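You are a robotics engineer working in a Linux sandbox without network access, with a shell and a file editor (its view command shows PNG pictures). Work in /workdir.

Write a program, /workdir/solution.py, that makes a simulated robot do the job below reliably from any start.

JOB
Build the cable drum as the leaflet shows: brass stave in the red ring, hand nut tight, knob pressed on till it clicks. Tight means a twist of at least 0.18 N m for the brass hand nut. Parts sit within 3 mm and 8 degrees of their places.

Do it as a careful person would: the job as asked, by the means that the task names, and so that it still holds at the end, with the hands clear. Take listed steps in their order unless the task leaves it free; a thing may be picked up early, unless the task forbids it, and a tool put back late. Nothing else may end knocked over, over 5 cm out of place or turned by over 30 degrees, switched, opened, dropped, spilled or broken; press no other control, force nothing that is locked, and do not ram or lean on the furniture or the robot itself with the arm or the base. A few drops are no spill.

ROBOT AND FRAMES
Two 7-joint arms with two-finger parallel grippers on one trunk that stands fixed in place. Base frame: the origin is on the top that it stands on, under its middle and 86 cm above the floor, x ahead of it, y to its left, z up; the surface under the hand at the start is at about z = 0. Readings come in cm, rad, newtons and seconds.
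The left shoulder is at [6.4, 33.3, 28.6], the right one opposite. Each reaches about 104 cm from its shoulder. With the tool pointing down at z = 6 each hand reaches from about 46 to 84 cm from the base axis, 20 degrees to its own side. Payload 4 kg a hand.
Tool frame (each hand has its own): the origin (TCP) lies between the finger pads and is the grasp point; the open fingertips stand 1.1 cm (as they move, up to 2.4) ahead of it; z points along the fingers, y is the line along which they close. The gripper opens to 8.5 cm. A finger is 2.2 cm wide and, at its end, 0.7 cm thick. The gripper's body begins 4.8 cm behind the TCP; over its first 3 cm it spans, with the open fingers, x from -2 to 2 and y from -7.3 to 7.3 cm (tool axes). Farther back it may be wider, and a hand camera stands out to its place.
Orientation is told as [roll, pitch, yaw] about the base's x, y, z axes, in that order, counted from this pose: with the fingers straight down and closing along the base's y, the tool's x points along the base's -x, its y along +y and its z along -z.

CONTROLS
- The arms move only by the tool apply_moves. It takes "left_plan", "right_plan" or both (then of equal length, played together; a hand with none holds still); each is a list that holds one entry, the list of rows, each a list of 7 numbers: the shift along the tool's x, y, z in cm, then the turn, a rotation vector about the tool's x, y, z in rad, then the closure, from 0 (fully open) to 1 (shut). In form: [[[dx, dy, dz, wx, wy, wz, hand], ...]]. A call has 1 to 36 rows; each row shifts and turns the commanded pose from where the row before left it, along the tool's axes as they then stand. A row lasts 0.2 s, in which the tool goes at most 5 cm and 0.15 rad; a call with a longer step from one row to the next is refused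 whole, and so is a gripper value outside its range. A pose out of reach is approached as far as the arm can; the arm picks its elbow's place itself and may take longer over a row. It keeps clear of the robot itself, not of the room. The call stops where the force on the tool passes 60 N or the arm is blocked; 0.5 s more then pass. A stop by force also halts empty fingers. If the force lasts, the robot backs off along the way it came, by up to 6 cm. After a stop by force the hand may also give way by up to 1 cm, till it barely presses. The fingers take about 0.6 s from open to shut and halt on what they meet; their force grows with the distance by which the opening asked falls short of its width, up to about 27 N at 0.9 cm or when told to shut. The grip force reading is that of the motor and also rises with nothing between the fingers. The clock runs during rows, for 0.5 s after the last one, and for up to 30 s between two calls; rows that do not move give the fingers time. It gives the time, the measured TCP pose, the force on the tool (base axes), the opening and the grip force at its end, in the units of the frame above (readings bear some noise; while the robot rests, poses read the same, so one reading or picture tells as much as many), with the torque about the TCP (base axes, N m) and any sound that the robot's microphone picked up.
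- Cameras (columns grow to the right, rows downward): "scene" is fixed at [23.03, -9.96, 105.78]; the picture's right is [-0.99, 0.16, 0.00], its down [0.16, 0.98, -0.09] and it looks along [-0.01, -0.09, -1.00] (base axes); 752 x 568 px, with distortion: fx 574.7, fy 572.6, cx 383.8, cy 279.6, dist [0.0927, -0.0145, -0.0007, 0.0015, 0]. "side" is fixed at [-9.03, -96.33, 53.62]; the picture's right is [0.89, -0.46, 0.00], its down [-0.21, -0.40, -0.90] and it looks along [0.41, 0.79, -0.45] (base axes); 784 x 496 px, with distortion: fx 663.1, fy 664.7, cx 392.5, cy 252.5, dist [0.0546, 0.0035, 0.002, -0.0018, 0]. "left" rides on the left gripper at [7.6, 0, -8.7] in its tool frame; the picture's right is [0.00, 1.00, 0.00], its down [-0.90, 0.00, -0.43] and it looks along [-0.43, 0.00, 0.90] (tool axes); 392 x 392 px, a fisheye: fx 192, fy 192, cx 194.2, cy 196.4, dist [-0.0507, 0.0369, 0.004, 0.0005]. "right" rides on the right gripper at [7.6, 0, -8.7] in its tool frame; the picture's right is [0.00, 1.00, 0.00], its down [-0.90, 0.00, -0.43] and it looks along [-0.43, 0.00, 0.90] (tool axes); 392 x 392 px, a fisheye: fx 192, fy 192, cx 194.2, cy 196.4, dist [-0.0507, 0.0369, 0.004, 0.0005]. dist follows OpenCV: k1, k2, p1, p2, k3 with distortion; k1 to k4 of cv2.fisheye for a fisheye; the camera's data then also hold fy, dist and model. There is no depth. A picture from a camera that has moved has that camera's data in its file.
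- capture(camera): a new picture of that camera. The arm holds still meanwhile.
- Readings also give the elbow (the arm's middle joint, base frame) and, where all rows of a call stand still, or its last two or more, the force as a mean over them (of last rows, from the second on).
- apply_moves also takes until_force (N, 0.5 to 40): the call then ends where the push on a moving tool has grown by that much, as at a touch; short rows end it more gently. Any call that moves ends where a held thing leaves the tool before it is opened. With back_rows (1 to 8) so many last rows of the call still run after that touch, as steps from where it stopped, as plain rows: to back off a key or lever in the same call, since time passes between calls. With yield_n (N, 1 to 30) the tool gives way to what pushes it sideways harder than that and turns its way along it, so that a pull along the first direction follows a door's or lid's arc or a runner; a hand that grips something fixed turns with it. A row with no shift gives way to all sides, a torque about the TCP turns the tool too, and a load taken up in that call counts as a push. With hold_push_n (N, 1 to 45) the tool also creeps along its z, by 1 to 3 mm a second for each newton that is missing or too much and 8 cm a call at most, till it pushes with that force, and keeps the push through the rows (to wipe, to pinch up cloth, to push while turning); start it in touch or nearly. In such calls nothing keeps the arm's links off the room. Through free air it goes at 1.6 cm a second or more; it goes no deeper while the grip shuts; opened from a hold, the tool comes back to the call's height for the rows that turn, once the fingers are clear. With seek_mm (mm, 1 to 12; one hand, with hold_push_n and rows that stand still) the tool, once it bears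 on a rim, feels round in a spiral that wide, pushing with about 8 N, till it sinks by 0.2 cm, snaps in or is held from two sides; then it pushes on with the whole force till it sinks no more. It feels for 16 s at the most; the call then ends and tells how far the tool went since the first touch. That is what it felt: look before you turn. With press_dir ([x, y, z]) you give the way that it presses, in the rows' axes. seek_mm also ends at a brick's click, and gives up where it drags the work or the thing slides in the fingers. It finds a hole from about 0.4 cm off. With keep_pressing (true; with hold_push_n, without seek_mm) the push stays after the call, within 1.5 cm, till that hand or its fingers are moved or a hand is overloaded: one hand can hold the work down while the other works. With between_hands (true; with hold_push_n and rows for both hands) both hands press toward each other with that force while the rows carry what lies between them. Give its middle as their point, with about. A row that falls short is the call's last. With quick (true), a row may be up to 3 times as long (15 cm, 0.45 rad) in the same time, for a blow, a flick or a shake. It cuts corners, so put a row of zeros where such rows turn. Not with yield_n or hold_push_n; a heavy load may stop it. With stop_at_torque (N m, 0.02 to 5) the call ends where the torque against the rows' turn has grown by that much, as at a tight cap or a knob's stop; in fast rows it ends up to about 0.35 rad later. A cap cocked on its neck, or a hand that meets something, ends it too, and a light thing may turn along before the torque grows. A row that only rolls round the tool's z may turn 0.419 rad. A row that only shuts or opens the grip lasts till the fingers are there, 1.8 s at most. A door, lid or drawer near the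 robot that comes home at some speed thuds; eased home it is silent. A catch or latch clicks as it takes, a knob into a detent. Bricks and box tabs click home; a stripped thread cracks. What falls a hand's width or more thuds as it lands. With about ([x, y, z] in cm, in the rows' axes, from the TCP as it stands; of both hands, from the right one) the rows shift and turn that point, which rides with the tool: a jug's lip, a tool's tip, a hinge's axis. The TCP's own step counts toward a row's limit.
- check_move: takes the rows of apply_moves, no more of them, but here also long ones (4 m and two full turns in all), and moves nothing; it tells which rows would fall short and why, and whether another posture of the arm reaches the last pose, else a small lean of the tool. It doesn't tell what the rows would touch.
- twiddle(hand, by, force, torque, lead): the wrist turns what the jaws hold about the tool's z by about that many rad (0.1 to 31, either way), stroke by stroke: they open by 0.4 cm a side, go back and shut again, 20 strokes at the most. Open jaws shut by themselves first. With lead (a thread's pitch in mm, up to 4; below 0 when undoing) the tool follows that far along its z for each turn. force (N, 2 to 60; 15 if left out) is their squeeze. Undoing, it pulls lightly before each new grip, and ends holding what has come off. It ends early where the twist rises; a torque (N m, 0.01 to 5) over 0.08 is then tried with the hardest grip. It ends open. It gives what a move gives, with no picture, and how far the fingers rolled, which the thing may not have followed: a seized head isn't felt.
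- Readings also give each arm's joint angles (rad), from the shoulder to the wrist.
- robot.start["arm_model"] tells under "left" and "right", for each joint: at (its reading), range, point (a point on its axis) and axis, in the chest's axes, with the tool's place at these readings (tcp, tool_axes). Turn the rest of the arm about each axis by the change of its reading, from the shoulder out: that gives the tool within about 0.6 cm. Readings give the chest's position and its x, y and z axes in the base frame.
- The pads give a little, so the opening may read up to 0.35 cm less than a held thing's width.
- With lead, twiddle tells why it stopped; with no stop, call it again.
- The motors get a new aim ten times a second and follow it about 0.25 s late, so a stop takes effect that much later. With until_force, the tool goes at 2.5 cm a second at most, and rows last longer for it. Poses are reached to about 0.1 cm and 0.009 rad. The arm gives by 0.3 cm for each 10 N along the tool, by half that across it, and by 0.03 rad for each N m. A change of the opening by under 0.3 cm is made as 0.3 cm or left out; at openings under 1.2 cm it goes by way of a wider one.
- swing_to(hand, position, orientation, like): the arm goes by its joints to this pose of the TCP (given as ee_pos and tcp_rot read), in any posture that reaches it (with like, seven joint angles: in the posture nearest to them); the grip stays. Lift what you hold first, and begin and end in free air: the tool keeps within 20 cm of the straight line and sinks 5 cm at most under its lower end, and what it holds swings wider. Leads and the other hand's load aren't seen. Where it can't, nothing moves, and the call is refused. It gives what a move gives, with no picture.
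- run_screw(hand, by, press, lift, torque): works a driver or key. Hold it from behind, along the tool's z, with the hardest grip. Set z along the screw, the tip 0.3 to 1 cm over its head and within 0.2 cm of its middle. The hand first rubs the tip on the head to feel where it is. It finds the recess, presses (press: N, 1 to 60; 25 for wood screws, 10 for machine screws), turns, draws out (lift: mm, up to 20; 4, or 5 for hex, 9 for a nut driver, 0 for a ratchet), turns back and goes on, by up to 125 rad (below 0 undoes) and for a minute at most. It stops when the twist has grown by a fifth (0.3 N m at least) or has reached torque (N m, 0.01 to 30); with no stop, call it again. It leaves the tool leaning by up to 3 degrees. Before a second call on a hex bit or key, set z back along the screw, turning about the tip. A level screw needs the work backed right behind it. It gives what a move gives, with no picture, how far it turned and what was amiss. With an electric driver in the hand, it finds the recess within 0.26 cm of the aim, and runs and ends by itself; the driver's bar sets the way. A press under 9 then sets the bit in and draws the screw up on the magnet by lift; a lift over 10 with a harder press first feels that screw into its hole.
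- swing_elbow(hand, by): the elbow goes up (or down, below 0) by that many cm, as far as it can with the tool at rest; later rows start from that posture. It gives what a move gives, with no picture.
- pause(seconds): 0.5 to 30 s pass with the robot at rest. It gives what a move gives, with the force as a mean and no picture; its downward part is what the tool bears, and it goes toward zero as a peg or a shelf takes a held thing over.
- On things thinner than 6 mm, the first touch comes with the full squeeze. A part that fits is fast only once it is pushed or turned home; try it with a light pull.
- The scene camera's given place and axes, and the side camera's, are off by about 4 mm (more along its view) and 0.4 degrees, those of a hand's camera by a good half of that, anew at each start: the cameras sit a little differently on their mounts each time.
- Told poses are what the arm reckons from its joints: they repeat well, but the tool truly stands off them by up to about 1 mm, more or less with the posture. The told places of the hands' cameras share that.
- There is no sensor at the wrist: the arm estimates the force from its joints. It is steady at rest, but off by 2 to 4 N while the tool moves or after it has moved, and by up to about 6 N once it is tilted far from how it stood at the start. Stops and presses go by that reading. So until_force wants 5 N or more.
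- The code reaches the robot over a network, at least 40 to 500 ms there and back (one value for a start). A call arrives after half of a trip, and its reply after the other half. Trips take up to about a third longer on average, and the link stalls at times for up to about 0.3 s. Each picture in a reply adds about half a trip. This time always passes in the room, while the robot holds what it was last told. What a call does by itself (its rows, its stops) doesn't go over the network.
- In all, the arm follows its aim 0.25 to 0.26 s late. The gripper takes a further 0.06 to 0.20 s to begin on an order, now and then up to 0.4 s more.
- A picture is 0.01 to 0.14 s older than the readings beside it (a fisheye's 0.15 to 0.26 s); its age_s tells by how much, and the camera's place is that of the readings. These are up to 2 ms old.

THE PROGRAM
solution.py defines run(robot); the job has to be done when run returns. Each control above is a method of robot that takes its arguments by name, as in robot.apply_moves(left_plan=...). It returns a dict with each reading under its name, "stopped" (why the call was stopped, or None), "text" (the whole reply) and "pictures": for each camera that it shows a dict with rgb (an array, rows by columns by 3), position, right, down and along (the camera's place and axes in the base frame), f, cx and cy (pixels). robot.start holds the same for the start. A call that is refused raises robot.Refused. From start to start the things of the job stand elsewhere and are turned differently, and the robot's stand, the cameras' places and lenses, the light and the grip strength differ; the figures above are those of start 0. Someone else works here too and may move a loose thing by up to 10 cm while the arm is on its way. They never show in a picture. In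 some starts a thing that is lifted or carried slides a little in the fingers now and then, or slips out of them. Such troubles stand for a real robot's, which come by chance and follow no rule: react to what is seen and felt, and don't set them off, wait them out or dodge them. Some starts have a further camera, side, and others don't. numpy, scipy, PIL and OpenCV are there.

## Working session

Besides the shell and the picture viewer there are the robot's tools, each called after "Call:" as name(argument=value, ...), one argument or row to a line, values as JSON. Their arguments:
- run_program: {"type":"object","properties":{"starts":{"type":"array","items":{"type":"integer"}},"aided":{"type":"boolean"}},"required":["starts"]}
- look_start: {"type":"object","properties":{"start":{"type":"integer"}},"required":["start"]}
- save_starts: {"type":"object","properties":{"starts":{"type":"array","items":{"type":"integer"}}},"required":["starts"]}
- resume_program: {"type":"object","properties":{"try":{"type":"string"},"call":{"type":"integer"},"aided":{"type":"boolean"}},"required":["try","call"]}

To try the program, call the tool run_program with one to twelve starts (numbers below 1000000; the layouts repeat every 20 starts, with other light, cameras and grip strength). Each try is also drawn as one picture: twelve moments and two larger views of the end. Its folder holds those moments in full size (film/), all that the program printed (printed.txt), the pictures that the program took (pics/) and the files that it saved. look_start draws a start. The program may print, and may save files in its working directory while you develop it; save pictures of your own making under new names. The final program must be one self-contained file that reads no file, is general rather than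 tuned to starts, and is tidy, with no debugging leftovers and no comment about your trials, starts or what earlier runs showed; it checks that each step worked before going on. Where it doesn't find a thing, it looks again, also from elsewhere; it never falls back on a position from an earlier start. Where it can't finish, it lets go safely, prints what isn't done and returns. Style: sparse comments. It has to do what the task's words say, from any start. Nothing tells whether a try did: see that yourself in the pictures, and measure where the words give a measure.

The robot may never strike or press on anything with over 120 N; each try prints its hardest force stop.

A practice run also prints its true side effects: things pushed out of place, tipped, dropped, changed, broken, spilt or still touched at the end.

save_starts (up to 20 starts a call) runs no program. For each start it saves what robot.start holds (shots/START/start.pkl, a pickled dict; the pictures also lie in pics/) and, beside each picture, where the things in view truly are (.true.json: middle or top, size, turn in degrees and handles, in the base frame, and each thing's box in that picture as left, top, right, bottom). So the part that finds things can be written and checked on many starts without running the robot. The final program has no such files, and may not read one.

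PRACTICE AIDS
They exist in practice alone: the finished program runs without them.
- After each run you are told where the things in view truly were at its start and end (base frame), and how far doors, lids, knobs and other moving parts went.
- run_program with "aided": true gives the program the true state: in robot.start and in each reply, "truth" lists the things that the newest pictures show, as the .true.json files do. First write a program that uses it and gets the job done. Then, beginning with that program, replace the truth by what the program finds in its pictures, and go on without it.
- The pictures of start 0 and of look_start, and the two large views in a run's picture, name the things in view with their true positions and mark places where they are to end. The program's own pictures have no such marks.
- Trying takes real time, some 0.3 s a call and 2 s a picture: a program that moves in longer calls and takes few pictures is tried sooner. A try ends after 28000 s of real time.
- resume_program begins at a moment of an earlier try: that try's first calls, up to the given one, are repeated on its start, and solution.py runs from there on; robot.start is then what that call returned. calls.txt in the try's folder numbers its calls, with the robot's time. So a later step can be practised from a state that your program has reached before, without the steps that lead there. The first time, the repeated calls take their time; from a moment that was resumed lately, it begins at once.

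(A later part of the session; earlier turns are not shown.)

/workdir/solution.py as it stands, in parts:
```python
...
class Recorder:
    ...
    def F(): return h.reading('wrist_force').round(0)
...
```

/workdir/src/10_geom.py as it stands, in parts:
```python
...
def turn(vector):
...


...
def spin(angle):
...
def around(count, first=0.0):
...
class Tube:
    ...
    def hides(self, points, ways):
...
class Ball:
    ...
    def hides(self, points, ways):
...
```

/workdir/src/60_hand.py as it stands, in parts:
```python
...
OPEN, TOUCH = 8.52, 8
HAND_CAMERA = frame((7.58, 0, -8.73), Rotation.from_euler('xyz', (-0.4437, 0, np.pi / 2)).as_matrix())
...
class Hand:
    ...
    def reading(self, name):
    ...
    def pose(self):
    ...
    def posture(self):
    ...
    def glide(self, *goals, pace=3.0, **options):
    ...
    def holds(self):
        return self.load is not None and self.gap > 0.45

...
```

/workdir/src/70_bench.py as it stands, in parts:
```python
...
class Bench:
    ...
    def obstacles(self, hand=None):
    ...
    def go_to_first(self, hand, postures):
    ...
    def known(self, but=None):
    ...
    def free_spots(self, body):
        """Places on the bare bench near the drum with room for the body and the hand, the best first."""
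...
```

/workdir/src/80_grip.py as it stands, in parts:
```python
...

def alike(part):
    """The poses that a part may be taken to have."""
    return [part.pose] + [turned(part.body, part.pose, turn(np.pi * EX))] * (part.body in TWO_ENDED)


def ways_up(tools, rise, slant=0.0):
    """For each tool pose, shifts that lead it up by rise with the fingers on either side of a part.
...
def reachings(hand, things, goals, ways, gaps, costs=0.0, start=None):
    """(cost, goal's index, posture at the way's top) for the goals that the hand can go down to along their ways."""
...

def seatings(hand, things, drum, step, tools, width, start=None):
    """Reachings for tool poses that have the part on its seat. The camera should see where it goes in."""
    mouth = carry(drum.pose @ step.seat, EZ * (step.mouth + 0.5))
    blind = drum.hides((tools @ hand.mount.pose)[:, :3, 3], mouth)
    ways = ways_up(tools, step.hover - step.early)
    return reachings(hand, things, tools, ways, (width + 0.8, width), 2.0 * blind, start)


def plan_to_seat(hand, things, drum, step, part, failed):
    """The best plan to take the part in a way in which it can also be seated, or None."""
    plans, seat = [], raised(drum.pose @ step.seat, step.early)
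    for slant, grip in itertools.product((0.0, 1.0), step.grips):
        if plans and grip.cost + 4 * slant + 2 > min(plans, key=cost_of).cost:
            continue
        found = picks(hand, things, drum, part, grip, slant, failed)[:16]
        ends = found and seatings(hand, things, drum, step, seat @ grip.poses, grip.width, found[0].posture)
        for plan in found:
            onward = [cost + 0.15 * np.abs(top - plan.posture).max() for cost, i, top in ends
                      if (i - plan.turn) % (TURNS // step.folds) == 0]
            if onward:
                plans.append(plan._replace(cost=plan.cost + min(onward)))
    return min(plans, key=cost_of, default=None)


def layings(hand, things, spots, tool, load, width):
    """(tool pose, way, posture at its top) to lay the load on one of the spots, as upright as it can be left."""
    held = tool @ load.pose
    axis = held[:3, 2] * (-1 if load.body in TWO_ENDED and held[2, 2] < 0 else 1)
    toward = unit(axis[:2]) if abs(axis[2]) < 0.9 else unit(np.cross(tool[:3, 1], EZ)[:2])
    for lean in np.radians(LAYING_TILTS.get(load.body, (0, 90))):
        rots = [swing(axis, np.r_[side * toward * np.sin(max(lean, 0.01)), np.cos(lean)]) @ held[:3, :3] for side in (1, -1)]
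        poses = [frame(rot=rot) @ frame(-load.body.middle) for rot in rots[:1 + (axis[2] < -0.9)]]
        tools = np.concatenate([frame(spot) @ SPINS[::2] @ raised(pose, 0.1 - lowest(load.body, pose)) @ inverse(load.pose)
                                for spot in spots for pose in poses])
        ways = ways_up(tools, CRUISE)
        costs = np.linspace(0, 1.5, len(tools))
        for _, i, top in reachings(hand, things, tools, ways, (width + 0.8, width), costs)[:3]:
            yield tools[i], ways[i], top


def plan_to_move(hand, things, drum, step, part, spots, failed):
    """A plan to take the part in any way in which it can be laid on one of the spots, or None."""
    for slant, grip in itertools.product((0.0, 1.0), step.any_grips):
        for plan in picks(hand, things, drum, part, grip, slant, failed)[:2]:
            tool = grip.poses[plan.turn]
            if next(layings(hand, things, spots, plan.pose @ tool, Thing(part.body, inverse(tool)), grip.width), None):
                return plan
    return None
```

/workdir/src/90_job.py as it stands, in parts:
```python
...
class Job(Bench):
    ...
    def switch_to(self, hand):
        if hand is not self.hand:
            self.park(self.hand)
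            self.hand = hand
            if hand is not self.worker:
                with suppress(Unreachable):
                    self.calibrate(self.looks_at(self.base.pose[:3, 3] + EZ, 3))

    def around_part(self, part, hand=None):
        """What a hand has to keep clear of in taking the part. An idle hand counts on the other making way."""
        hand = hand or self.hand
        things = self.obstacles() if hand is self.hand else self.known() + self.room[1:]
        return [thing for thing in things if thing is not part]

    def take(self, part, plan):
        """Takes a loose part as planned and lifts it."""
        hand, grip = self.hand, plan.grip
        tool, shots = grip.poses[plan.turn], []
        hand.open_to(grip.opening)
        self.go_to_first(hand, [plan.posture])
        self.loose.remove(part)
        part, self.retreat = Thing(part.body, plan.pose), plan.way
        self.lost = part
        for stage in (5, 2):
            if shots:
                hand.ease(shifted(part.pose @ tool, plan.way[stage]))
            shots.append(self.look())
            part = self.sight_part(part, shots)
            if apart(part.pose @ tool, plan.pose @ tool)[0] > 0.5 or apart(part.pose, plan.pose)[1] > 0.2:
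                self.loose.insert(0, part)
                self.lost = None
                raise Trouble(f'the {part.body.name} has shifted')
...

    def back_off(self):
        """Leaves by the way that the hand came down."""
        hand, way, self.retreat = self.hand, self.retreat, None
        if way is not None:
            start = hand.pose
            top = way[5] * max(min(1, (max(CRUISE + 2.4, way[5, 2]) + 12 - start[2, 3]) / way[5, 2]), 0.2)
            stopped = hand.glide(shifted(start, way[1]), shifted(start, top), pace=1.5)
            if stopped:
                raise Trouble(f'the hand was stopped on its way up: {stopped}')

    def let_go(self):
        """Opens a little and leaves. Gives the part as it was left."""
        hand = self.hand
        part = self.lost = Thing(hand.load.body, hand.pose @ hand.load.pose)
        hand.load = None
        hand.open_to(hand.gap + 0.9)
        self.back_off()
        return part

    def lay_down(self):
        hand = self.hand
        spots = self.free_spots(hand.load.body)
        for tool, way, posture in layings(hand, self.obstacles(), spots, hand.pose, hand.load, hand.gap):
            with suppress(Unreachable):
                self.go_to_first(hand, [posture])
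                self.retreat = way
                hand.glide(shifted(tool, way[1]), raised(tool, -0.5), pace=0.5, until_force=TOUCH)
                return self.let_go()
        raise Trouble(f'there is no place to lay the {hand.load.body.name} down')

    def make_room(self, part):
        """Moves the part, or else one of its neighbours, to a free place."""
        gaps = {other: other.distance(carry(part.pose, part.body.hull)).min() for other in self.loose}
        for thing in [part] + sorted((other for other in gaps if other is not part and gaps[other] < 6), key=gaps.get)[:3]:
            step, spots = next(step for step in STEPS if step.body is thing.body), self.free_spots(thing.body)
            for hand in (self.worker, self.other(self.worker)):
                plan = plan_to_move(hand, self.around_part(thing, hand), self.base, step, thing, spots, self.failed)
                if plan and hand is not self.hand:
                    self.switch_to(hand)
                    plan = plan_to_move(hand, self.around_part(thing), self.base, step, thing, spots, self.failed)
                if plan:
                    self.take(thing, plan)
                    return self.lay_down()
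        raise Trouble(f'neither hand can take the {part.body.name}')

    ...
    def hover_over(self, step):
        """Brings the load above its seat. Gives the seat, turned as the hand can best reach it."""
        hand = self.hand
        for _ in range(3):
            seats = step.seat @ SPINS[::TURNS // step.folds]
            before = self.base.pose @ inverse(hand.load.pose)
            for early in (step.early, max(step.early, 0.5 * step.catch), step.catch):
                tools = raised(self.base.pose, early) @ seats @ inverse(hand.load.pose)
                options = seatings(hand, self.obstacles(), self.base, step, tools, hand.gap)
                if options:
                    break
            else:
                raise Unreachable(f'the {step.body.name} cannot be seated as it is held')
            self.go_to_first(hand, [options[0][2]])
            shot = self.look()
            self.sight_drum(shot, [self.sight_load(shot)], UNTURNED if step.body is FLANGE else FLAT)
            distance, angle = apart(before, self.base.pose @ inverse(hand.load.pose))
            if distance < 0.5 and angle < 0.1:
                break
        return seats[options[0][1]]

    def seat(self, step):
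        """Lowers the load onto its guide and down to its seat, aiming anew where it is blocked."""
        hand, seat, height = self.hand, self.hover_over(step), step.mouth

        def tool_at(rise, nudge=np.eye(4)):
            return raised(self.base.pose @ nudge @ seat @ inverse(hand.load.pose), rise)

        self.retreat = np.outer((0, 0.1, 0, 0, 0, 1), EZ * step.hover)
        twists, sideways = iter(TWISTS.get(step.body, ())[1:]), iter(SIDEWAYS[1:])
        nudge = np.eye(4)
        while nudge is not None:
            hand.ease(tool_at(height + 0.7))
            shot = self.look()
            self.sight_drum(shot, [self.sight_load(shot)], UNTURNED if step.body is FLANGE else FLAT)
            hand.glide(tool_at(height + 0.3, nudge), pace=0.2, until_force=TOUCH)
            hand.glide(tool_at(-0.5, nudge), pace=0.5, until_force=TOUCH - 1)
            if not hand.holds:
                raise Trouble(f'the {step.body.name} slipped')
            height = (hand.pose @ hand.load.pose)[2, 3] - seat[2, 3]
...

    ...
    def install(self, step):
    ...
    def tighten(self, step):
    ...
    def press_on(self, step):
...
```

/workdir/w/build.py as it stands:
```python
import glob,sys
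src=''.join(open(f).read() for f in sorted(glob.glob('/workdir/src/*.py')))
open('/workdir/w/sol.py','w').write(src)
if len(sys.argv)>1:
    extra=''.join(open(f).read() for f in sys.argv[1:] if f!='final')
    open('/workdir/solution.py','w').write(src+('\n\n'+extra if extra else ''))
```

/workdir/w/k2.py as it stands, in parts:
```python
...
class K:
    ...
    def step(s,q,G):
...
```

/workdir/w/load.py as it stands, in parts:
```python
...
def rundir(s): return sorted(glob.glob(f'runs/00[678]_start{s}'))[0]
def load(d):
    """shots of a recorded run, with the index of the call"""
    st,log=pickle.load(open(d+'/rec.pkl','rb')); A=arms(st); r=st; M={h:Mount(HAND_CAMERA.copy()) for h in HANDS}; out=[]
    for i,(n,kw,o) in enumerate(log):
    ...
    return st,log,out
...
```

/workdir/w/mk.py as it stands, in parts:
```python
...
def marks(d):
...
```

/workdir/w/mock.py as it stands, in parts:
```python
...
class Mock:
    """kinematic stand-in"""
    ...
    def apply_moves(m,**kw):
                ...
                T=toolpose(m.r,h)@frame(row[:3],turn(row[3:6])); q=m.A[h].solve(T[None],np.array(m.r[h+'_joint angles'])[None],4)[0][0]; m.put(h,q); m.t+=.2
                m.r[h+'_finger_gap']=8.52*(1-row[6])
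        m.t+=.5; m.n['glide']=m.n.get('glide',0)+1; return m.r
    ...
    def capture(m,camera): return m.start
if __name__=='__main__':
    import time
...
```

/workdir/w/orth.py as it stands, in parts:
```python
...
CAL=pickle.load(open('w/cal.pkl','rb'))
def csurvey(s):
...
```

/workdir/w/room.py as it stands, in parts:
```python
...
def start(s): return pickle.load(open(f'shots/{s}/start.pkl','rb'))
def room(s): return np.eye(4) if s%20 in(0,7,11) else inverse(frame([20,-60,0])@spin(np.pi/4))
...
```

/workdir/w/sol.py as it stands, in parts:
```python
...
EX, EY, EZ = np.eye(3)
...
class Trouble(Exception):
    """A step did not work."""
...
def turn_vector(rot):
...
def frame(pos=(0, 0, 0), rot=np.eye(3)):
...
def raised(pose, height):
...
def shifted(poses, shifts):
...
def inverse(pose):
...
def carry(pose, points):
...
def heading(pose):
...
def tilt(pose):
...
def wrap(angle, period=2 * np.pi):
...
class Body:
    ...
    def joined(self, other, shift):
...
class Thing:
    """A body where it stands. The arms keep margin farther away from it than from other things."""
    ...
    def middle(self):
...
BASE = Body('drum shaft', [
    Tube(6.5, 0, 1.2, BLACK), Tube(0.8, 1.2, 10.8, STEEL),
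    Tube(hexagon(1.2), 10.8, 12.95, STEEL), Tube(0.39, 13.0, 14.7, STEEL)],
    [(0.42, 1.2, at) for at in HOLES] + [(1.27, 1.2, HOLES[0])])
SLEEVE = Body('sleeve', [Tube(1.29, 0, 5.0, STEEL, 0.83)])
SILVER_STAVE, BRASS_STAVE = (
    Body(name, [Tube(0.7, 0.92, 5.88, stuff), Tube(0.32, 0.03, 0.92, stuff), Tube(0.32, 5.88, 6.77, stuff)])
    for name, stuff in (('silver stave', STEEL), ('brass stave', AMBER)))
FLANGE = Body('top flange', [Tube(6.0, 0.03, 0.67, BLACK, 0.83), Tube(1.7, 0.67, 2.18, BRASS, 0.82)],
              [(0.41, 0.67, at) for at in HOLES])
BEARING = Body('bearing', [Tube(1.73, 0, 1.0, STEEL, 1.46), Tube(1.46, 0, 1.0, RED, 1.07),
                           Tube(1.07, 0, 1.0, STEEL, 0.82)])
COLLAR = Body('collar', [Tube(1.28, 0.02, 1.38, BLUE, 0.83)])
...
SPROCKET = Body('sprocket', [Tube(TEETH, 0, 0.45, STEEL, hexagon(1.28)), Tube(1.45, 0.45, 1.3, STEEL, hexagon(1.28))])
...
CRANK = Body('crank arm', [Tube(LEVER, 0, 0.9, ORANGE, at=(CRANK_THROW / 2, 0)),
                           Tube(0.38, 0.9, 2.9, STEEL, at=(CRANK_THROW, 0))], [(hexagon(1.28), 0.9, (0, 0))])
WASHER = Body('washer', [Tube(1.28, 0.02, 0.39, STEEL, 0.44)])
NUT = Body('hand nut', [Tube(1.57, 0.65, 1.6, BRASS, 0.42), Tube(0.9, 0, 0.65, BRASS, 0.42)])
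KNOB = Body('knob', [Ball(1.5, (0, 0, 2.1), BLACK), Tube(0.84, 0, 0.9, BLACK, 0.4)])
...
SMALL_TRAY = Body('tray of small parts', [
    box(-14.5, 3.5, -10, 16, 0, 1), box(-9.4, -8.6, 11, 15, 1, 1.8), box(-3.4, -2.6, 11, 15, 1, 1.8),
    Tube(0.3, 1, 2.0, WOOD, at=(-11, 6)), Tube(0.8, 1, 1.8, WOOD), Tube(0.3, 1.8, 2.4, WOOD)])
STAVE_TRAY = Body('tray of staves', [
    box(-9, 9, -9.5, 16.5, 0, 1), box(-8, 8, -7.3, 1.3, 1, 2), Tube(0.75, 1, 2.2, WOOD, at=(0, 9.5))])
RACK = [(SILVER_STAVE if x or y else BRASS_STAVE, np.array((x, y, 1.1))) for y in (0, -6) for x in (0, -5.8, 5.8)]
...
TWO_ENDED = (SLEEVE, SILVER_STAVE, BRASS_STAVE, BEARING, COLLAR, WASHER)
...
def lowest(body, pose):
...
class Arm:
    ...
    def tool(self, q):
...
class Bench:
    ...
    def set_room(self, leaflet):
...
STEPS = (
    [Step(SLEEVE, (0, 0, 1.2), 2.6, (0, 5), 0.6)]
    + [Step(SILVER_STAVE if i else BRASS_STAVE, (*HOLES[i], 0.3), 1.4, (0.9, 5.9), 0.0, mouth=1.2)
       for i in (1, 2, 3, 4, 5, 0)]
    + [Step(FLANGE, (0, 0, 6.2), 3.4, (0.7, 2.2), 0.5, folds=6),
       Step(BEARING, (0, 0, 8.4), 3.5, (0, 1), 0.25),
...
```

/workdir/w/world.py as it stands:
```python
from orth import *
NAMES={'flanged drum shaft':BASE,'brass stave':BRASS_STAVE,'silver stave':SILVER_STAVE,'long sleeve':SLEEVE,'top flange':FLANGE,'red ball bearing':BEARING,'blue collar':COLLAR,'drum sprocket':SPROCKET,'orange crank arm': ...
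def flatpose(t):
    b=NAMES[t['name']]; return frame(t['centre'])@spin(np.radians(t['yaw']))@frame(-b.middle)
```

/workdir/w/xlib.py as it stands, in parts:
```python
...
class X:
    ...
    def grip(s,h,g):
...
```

```bash
cd /workdir && python3 - <<'E'
p='src/90_job.py'; s=open(p).read()
a=s.index("    def back_off(self):"); b=s.index("    def let_go(self):")
s=s[:a]+'''    def back_off(self):
        """Leaves by the way that the hand came down."""
        hand, way, self.retreat = self.hand, self.retreat, None
        height = hand.pose[2, 3]
        if way is not None and height < way[-1, 2] - 0.3:
            ahead = way[way[:, 2] > height + 0.3] - [np.interp(height, way[:, 2], line) for line in way.T]
            stopped = hand.glide(*(shifted(hand.pose, shift) for shift in ahead[[0, -1]]), pace=1.5)
            if stopped:
                raise Trouble(f'the hand was stopped on its way up: {stopped}')

'''+s[b:]
s=s.replace("part, self.retreat = Thing(part.body, plan.pose), plan.way\n        self.lost = part\n","self.lost = part = Thing(part.body, plan.pose)\n        self.retreat = (plan.pose @ tool)[:3, 3] + plan.way\n")
s=s.replace("self.retreat = way\n","self.retreat = tool[:3, 3] + way\n")
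s=s.replace("self.retreat = np.outer((0, 0.1, 0, 0, 0, 1), EZ * step.hover)","self.retreat = np.array([tool_at(rise)[:3, 3] for rise in (0, step.hover)])")
open(p,'w').write(s)
p='src/60_hand.py'; s=open(p).read()
s=s.replace("self.gap > 0.45","self.gap > 0.3")
open(p,'w').write(s)
E
cat > w/dev.py <<'E'
import pickle as _pickle, time as _time, traceback as _tb
np.set_printoptions(precision=2,suppress=True,linewidth=200)
_NAMES={'flanged drum shaft':BASE,'brass stave':BRASS_STAVE,'silver stave':SILVER_STAVE,'long sleeve':SLEEVE,'top flange':FLANGE,'red ball bearing':BEARING,'blue collar':COLLAR,'drum sprocket':SPROCKET,'orange crank arm':CRANK,'thick washer':WASHER,'brass hand nut':NUT,'black crank knob':KNOB}
class _D: R=None; lines=[]; marks=[]; job=None; brief=[]; fits=[]; quiet=False
def _say(*a,brief=False):
    line=f'[{len(_D.R.log)}] '+' '.join(str(x) for x in a); _D.lines.append(line)
    if brief: _D.brief.append(line[:130])
class Recorder:
    def __init__(s,robot):
        s._r=robot; s.start=robot.start; s.Refused=robot.Refused; s.log=[]; s.t0=_time.time(); s.spent=0; s.truth=robot.start.get('truth'); s.seen={}
    def __getattr__(s,name):
        def f(**kw):
            t=_time.time()
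            try: o=getattr(s._r,name)(**kw)
            except s.Refused as ex:
                s.log.append((name,kw,str(ex))); _say('REFUSED',name,str(ex)[:200],brief=True); raise
            s.spent+=_time.time()-t; s.log.append((name,kw,o))
            if o.get('heard'): _say('heard',o['heard'])
            if o.get('stopped') and 'touch' not in o['stopped']: _say('stopped',o['stopped'][:160])
            if o.get('truth'):
                s.truth=o['truth']
                for x in s.truth:
                    if x['name']=='silver stave': continue
                    old=s.seen.get(x['name']); s.seen[x['name']]=x; J=_D.job
                    if old and J and np.linalg.norm(np.subtract(old['centre'],x['centre']))>.45 and not any(t is not None and t.body is _NAMES.get(x['name']) for t in (J.hand.load,J.lost)):
                        _say('MOVED',x['name'],old['centre'],'->',x['centre'],x['tilt'],'tcp',J.hand.pose[:3,3])
            return o
        return f
def _vs(thing):
    T=[t for t in _D.R.truth or [] if _NAMES.get(t['name']) and _NAMES[t['name']].name==thing.body.name]
    if not T: return ''
    body=_NAMES[T[0]['name']]; mid=carry(thing.pose,body.middle); t=min(T,key=lambda t:np.linalg.norm(mid-t['centre']))
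    tl=np.degrees(tilt(thing.pose)); tt=t['tilt']
    if body in TWO_ENDED: tl,tt=min(tl,180-tl),min(tt,180-tt)
    y=f" dyaw {wrap(np.degrees(heading(thing.pose))-t['yaw'],60 if body in(SPROCKET,FLANGE) else 360):.1f}" if body in(BASE,CRANK,SPROCKET,FLANGE) else ''
    return f"| err {mid-t['centre']} tilt {tl:.1f}/{tt}{y}"
def _mark(tag,*things):
    J=_D.job; _D.marks.append((tag,len(_D.R.log)-1,J.hand.mount.pose.copy(),[(t.body.name,t.pose.copy()) for t in things],len(J.base.body.solids)))
def _wrap(cls,name,before=None,after=None):
    old=getattr(cls,name)
    def new(s,*a,**k):
        c=before(s,*a,**k) if before else None
        r=old(s,*a,**k)
        if after: after(s,r,c,*a,**k)
        return r
    setattr(cls,name,new)
_fit=fit
def fit(*a,**k):
    f=_fit(*a,**k); _D.fits=_D.fits[-8:]+[f]; return f
_merit=merit
def merit(*a):
    _D.merit=_merit(*a); return _D.merit
_ti=Trouble.__init__
def _tinit(s,m):
    _ti(s,m)
    if 'no clear way' not in m: _say('TROUBLE',m,f'(merit {getattr(_D,"merit",0):.2f} gap {_D.job.hand.gap})',brief=True)
Trouble.__init__=_tinit
def _b(s,robot): _D.job=s
_wrap(Job,'__init__',_b)
def _a(s,r,c):
    for t in s.loose: _mark('stock',t)
    _say('stock done; hand',s.hand.side,'mount',(inverse(HAND_CAMERA)@s.hand.mount.pose)[:3,3],'t',s.link.readings['time'])
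_wrap(Bench,'take_stock',None,_a)
def _b(s,part,plan):
    g=plan.grip.poses[plan.turn]
    _say('TAKE',part.body.name,part.middle,f'tilt {np.degrees(tilt(part.pose)):.0f} cost {plan.cost:.1f} lean {np.degrees(np.arctan2(g[2,0],-g[2,2])):.0f} w {plan.grip.width:.1f}/{plan.grip.opening:.1f}',s.hand.side,'t',s.link.readings['time'])
_wrap(Job,'take',_b,lambda s,r,c,*a:_say(' held gap',s.hand.gap))
def _a(s,r,c,part,shots): _mark('part',r); _say(' part d',r.middle-part.middle,f'merit {_D.merit:.2f} sup {r.support:.2f}',_vs(r))
_wrap(Bench,'sight_part',None,_a)
def _a(s,r,c,shot):
    _mark('load',r,Thing(r.body,s.hand.pose@c),s.base); d=(s.hand.load.pose@inverse(c)); F=_D.fits[-4:]; m=r.body.middle
    _say(' load d',carry(s.hand.load.pose,m)-carry(c,m),np.degrees(turn_vector(d[:3,:3])).round(1),'sup',np.array([f.support for f in F]),'SLID' if r is not F[0] else 'loose dz %.2f'%(F[1].middle-r.middle)[2],_vs(r))
_wrap(Bench,'sight_load',lambda s,shot:s.hand.load.pose.copy(),_a)
def _a(s,r,c,*a,**k): _mark('drum',s.base); _say(' drum d',(s.base.pose-c)[:2,3],f'{np.degrees(wrap(heading(s.base.pose)-heading(c))):.1f} sup {s.base.support:.2f}',_vs(s.base))
_wrap(Bench,'sight_drum',lambda s,*a,**k:s.base.pose.copy(),_a)
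def _a(s,r,c,*goals,**k):
    if k.get('until_force')==TOUCH-1 and s.load:
        J=_D.job; p=inverse(J.base.pose)@s.pose@s.load.pose; _say(' down to',p[:3,3]-_D.step.seat[:3,3],'F',s.reading('wrist_force'),'' if r else 'NO STOP')
_wrap(Hand,'glide',None,_a)
def _a(s,r,c,*a,**k):
    if k: _say(' roll',r and r[:60],'q7 %.2f'%s.posture[6],'z %.2f'%s.pose[2,3],'F',s.reading('wrist_force'),'T',s.reading('torque'),'gap',s.gap)
_wrap(Hand,'roll',None,_a)
def _b(s,step): _D.step=step
_wrap(Job,'install',_b)
def _a(s,r,c,step):
    f=max(_D.fits[-2:],key=lambda f:f.support); _mark('seated',f); _say(' seated',r,'dz %.2f sup %.2f'%(f.pose[2,3]-step.seat[2,3],f.support),_vs(f),brief=not r)
_wrap(Job,'on_its_seat',None,_a)
def _a(s,r,c,body,near): _mark('found',r); _say('FOUND',body.name,r.middle,'from',near,_vs(r),brief=True)
_wrap(Bench,'search',None,_a)
_wrap(Job,'make_room',lambda s,part:_say('MAKE ROOM',part.body.name,brief=True))
_run=run
def run(robot):
    R=_D.R=Recorder(robot)
    try: _run(R)
    except Exception: _say(_tb.format_exc()); print(_tb.format_exc()[-700:])
    finally:
        if not _D.quiet:
            _pickle.dump((R.start,R.log),open('rec.pkl','wb')); _pickle.dump(_D.marks,open('marks.pkl','wb'))
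            open('dev.txt','w').write('\n'.join(_D.lines)+'\n')
            print('\n'.join(_D.brief[:8]))
            print('calls',len(R.log),'sim',_D.job.link.readings['time'],'real %.0f robot %.0f'%(_time.time()-R.t0,R.spent))
E
cat > w/replay.py <<'E'
"""python3 w/replay.py RUNDIR [ncalls] : replays the recorded replies into the current sources (+dev); 'mock' continues kinematically"""
import sys,pickle,glob,numpy as np
src=''.join(open(f).read() for f in sorted(glob.glob('/workdir/src/*.py')))+'\n\n'+open('/workdir/w/dev.py').read()
open('/tmp/replay_sol.py','w').write(src); sys.path.insert(0,'/tmp')
import replay_sol as S
class End(BaseException): pass
class Replay:
    class Refused(Exception): pass
    def __init__(s,d,n=10**9):
        s.start,s.log=pickle.load(open(d+'/rec.pkl','rb')); s.i=0; s.n=min(n,len(s.log))
    def __getattr__(s,name):
        def f(**kw):
            if s.i>=s.n or s.log[s.i][0]!=name: raise End(f'at {s.i}: asked {name}')
            o=s.log[s.i][2]; s.i+=1
            if isinstance(o,str): raise s.Refused(o)
            return o
        return f
def replay(d,n=10**9):
    S._D.quiet=True
    try: S.run(Replay(d,n))
    except End as e: print('end',e)
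    return S._D.job
if __name__=='__main__':
    replay(sys.argv[1],*map(int,sys.argv[2:])); print('\n'.join(S._D.lines[-25:]))
E
python3 w/build.py w/dev.py && python3 -c "import ast;ast.parse(open('solution.py').read())"; python3 -m pyflakes solution.py 2>&1 | head; cat > w/t9.py <<'E'
from world import *
from mock import Mock
import time
from multiprocessing import Pool
R=pickle.load(open('w/found.pkl','rb'))
def setup(s):
    st,log,S=load(rundir(s)); m=Mock(s); m.r=dict(S[-1].r); b=Job(m); b.link.readings=m.r
    r=R[s]; b.set_room(r['leaflet']); b.base=Thing(BASE,CAL[s][1]); b.hand=b.worker=min(b.hands,key=lambda h:np.linalg.norm(h.arm.shoulder-b.base.middle))
    b.trays=[Thing(STAVE_TRAY,r['trays'][0]),Thing(SMALL_TRAY,r['trays'][1])]; b.shots=csurvey(s)
    b.loose=[Thing(x,r['trays'][0]@frame(a)) for x,a in RACK]+[Thing(x,r[x.name]) for x in (WASHER,FLANGE,CRANK,COLLAR,BEARING,NUT,SPROCKET,KNOB,SLEEVE) if x.name in r]
    return m,b
class Fake(Job):
    def look(s,camera=None): return type('S',(),dict(carrier=s.hand.pose))
    def calibrate(s,shots): pass
    def sight_part(s,part,shots): return part
    def sight_drum(s,*a): pass
    def sight_load(s,*a): pass
    def search(s,body,near): s.line+=f'->{s.lost.middle[:2].round()}t{np.degrees(tilt(s.lost.pose)):.0f}'; return Thing(body,raised(s.lost.pose,-lowest(body,s.lost.pose)))
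    def on_its_seat(s,step): s.lost=None; s.base=Thing(s.base.body.joined(step.body,step.seat[:3,3]),s.base.pose); return True
    def take(s,part,plan):
        g=plan.grip.poses[plan.turn]; s.line+=f' {part.body.name[:3]}{plan.cost:.0f}/{np.degrees(np.arctan2(g[2,0],-g[2,2])):.0f}'+('*' if s.hand is not s.worker else '')+('~' if np.hypot(*plan.way[5,:2])>2 else '')
        s.link.robot.width=plan.grip.width; Job.take(s,part,plan)
    def recover(s):
        import traceback; s.line+=' !'+str(sys.exc_info()[1]); Job.recover(s)
import sol; sol.hexagon_agrees=lambda *a:True
def job(s):
    m,b=setup(s); b.__class__=Fake; b.line=f'{s:2d}'; t0=time.time(); m.r['stopped']=None
    try:
        for st in STEPS:
            if len(sys.argv)>2 and st.body in (SILVER_STAVE,BRASS_STAVE): b.loose.remove([t for t in b.loose if t.body is st.body][0]); b.on_its_seat(st); continue
            b.install(st)
            if st.body is NUT: b.tighten(st)
            if st.body is KNOB: b.press_on(st)
    except Trouble as e: b.line+=f' FAIL {e}'
    print(b.line,f'{time.time()-t0:.0f}s sim {m.t:.0f}',flush=True)
if __name__=='__main__':
    ss=eval(sys.argv[1]) if len(sys.argv)>1 else range(20)
    with Pool(2) as p: p.map(job,ss,1)
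E
sed -i "s/m.r\[h+'_finger_gap'\]=8.52\*(1-row\[6\])/m.r[h+'_finger_gap']=8.52*(1-row[6]) if row[6]<1 else getattr(m,'width',0)/" w/mock.py
export OMP_NUM_THREADS=1; timeout 500 python3 w/t9.py "[3,6,7,9,10,12,15,18]" x
```

```text
python3.13: No module named pyflakes
 6 sle3/30 top3/45 bea6/30~ col3/15 spr3/15 cra3/0 was3/15 han1/0 kno1/0 23s sim 331
 3 sle5/60 top3/30 bea7/-30~ col6/30*~->[36.  7.]t0 col3/0 spr3/0 cra4/0 was3/15 han1/0 kno4/-45 75s sim 426
 9 sle2/30 top3/45 bea4/15 col6/45 spr3/15 cra1/0->[46. 19.]t0 cra4/0 was3/15 han1/0 kno1/0 24s sim 350
 7 sle4/180->[16.  0.]t90 sle5/60 top3/30 bea5/30 col4/15 spr5/30 cra4/0 was3/15 han2/-15 kno5/-60 82s sim 400
10 sle4/45 top3/30 bea4/15 col4/30 spr3/15 cra1/0->[41. 18.]t0 cra4/0 was3/15 han2/30 kno1/0 30s sim 360
12 sle6/60 top3/30 bea8/-45~ col5/15~ spr3/15 cra3/-30~->[36. 51.]t1 cra4/0 was3/15 han1/0 kno2/0 47s sim 388
18 sle8/60 top3/30 bea4/15 col4/-15 spr4/0 cra4/0 was4/15 han1/0 kno3/-15 47s sim 347
15 sle2/30 top3/30 bea4/15 col6/90~->[40. 16.]t90 col2/180->[40. 16.]t90 col2/180->[40. 16.]t90 col2/180->[40. 16.]t90 col2/180->[40. 16.]t90 col2/180->[40. 16.]t90 FAIL it does not stay on its seat 114s sim 178
```

```bash
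cd /workdir && cat > w/t13.py <<'E'
from t9 import *
m,b=setup(15); h=b.hand
for st in STEPS:
    part=[t for t in b.loose if t.body is st.body][0]
    if st.body is COLLAR: break
    b.loose.remove(part); b.base=Thing(b.base.body.joined(st.body,st.seat[:3,3]),b.base.pose)
b.loose.remove(part); T=b.obstacles(); print(b.base.pose[:3,3],b.free_spots(COLLAR))
for early in (0,.45,.95):
    out={}
    for g in st.grips:
        p=g.poses[0]; lean=round(np.degrees(np.arctan2(p[2,0],-p[2,2])))
        if g.opening>g.width+1 and abs(lean)>=30: out[lean]=out.get(lean,0)+bool(seatings(h,T,b.base,st,raised(b.base.pose@st.seat,early)@g.poses,g.width))
    print(early,sorted(out.items()))
for yaw in around(8):
    part=Thing(COLLAR,frame((40,16,1.28))@spin(yaw)@frame(rot=turn(EY*np.pi/2))@frame(-COLLAR.middle)); p=plan_to_seat(h,T,b.base,st,part,[])
    print(round(np.degrees(yaw)),p and (round(p.cost,1),round(np.degrees(np.arctan2(p.grip.poses[0][2,0],-p.grip.poses[0][2,2])))))
    if yaw>2: break
E
python3 w/build.py; python3 w/t13.py
```

```text
[32.976 28.818  0.001] [array([40.476, 15.828,  0.001]), array([46.68 , 22.717,  0.001]), array([39.775, 49.742,  0.001]), array([35.694, 54.676,  0.001]), array([34.858, 46.72 ,  0.001])]
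0 [(-105, 0), (-90, 0), (-75, 0), (-60, 1), (-45, 2), (-30, 3), (30, 3), (45, 2), (60, 1), (75, 0), (90, 0), (105, 0)]
0.45 [(-105, 0), (-90, 0), (-75, 5), (-60, 7), (-45, 8), (-30, 11), (30, 11), (45, 8), (60, 7), (75, 5), (90, 4), (105, 0)]
0.95 [(-105, 0), (-90, 4), (-75, 10), (-60, 13), (-45, 15), (-30, 16), (30, 16), (45, 15), (60, 13), (75, 10), (90, 8), (105, 0)]
0 None
45 (np.float64(5.9), 45)
90 None
135 None
```

```bash
cd /workdir && python3 - <<'E'
p='src/80_grip.py'; s=open(p).read()
a=s.index("def seatings("); b=s.index("def plan_to_seat(")
s=s[:a]+'''def seatings(hand, things, drum, step, tools, width, start=None):
    """Reachings for tool poses that have the part on its seat or, failing that, well on its guide."""
    mouth = carry(drum.pose @ step.seat, EZ * (step.mouth + 0.5))
    blind = drum.hides((tools @ hand.mount.pose)[:, :3, 3], mouth)
    for rise in np.unique(np.minimum(step.early + np.array([0, 0.4, 0.8]), step.catch)):
        goals = shifted(tools, EZ * rise)
        options = reachings(hand, things, goals, ways_up(goals, step.hover - rise), (width + 0.8, width),
                            2 * blind + 3 * (rise - step.early), start)
        if options:
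            break
    return options


'''+s[b:]
s=s.replace("plans, seat = [], raised(drum.pose @ step.seat, step.early)","plans, seat = [], drum.pose @ step.seat")
s=s.replace("(width + 0.8, width), costs)[:3]:","(width + 0.8, width), costs)[:8]:")
s=s.replace('''def alike(part):''','''def step_for(body):
    return next(step for step in STEPS if step.body is body)


def alike(part):''')
s=s.replace("def plan_to_move(hand, things, drum, step, part, spots, failed):","def plan_to_move(hand, things, drum, part, spots, failed):").replace("itertools.product((0.0, 1.0), step.any_grips)","itertools.product((0.0, 1.0), step_for(part.body).any_grips)")
open(p,'w').write(s)
p='src/90_job.py'; s=open(p).read()
s=s.replace('''            for early in (step.early, max(step.early, 0.5 * step.catch), step.catch):
                tools = raised(self.base.pose, early) @ seats @ inverse(hand.load.pose)
                options = seatings(hand, self.obstacles(), self.base, step, tools, hand.gap)
                if options:
                    break
            else:
''','''            tools = self.base.pose @ seats @ inverse(hand.load.pose)
            options = seatings(hand, self.obstacles(), self.base, step, tools, hand.gap)
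            if not options:
''')
a=s.index("    def lay_down(self):"); b=s.index("            with suppress(Unreachable):\n                self.go_to_first(hand, [posture])")
s=s[:a]+'''    def lay_down(self):
        """Lays the load on a free place, if possible so that it can go to its seat from there."""
        hand, load = self.hand, self.hand.load
        options = list(layings(hand, self.obstacles(), self.free_spots(load.body), hand.pose, load, hand.gap))
        handy = (option for option in options if plan_to_seat(
            self.worker, self.known() + self.room, self.base, step_for(load.body), Thing(load.body, option[0] @ load.pose), []))
        for tool, way, posture in itertools.chain(handy, options):
'''+s[b:]
s=s.replace("step, spots = next(step for step in STEPS if step.body is thing.body), self.free_spots(thing.body)","spots = self.free_spots(thing.body)")
s=s.replace("self.base, step, thing, spots","self.base, thing, spots")
s=s.replace("self.known() + self.room[1:]","self.known() + self.room")
open(p,'w').write(s)
E
python3 w/build.py w/dev.py; export OMP_NUM_THREADS=1; timeout 500 python3 w/t9.py "[15,3,19,13]" x
```

```text
15 sle2/30 top3/30 bea4/15 col6/90~->[40. 16.]t90 col6/90 spr3/15 cra2/15 was3/15 han2/0 kno1/0 56s sim 346
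 3 sle5/60 top3/30 bea7/-30~ col6/30*~->[36.  7.]t0 col3/0 spr3/0 cra4/0 was3/15 han1/0 kno4/-45 68s sim 426
19 sle6/60~ top3/30 bea5/30 col6/60 spr3/0 cra5/15 was3/15 han1/0 kno5/-45 56s sim 335
13 sle6/60~ top3/45 bea4/15 col4/15 spr3/15 cra4/0 was3/15 han1/0 kno7/-105 49s sim 362
```

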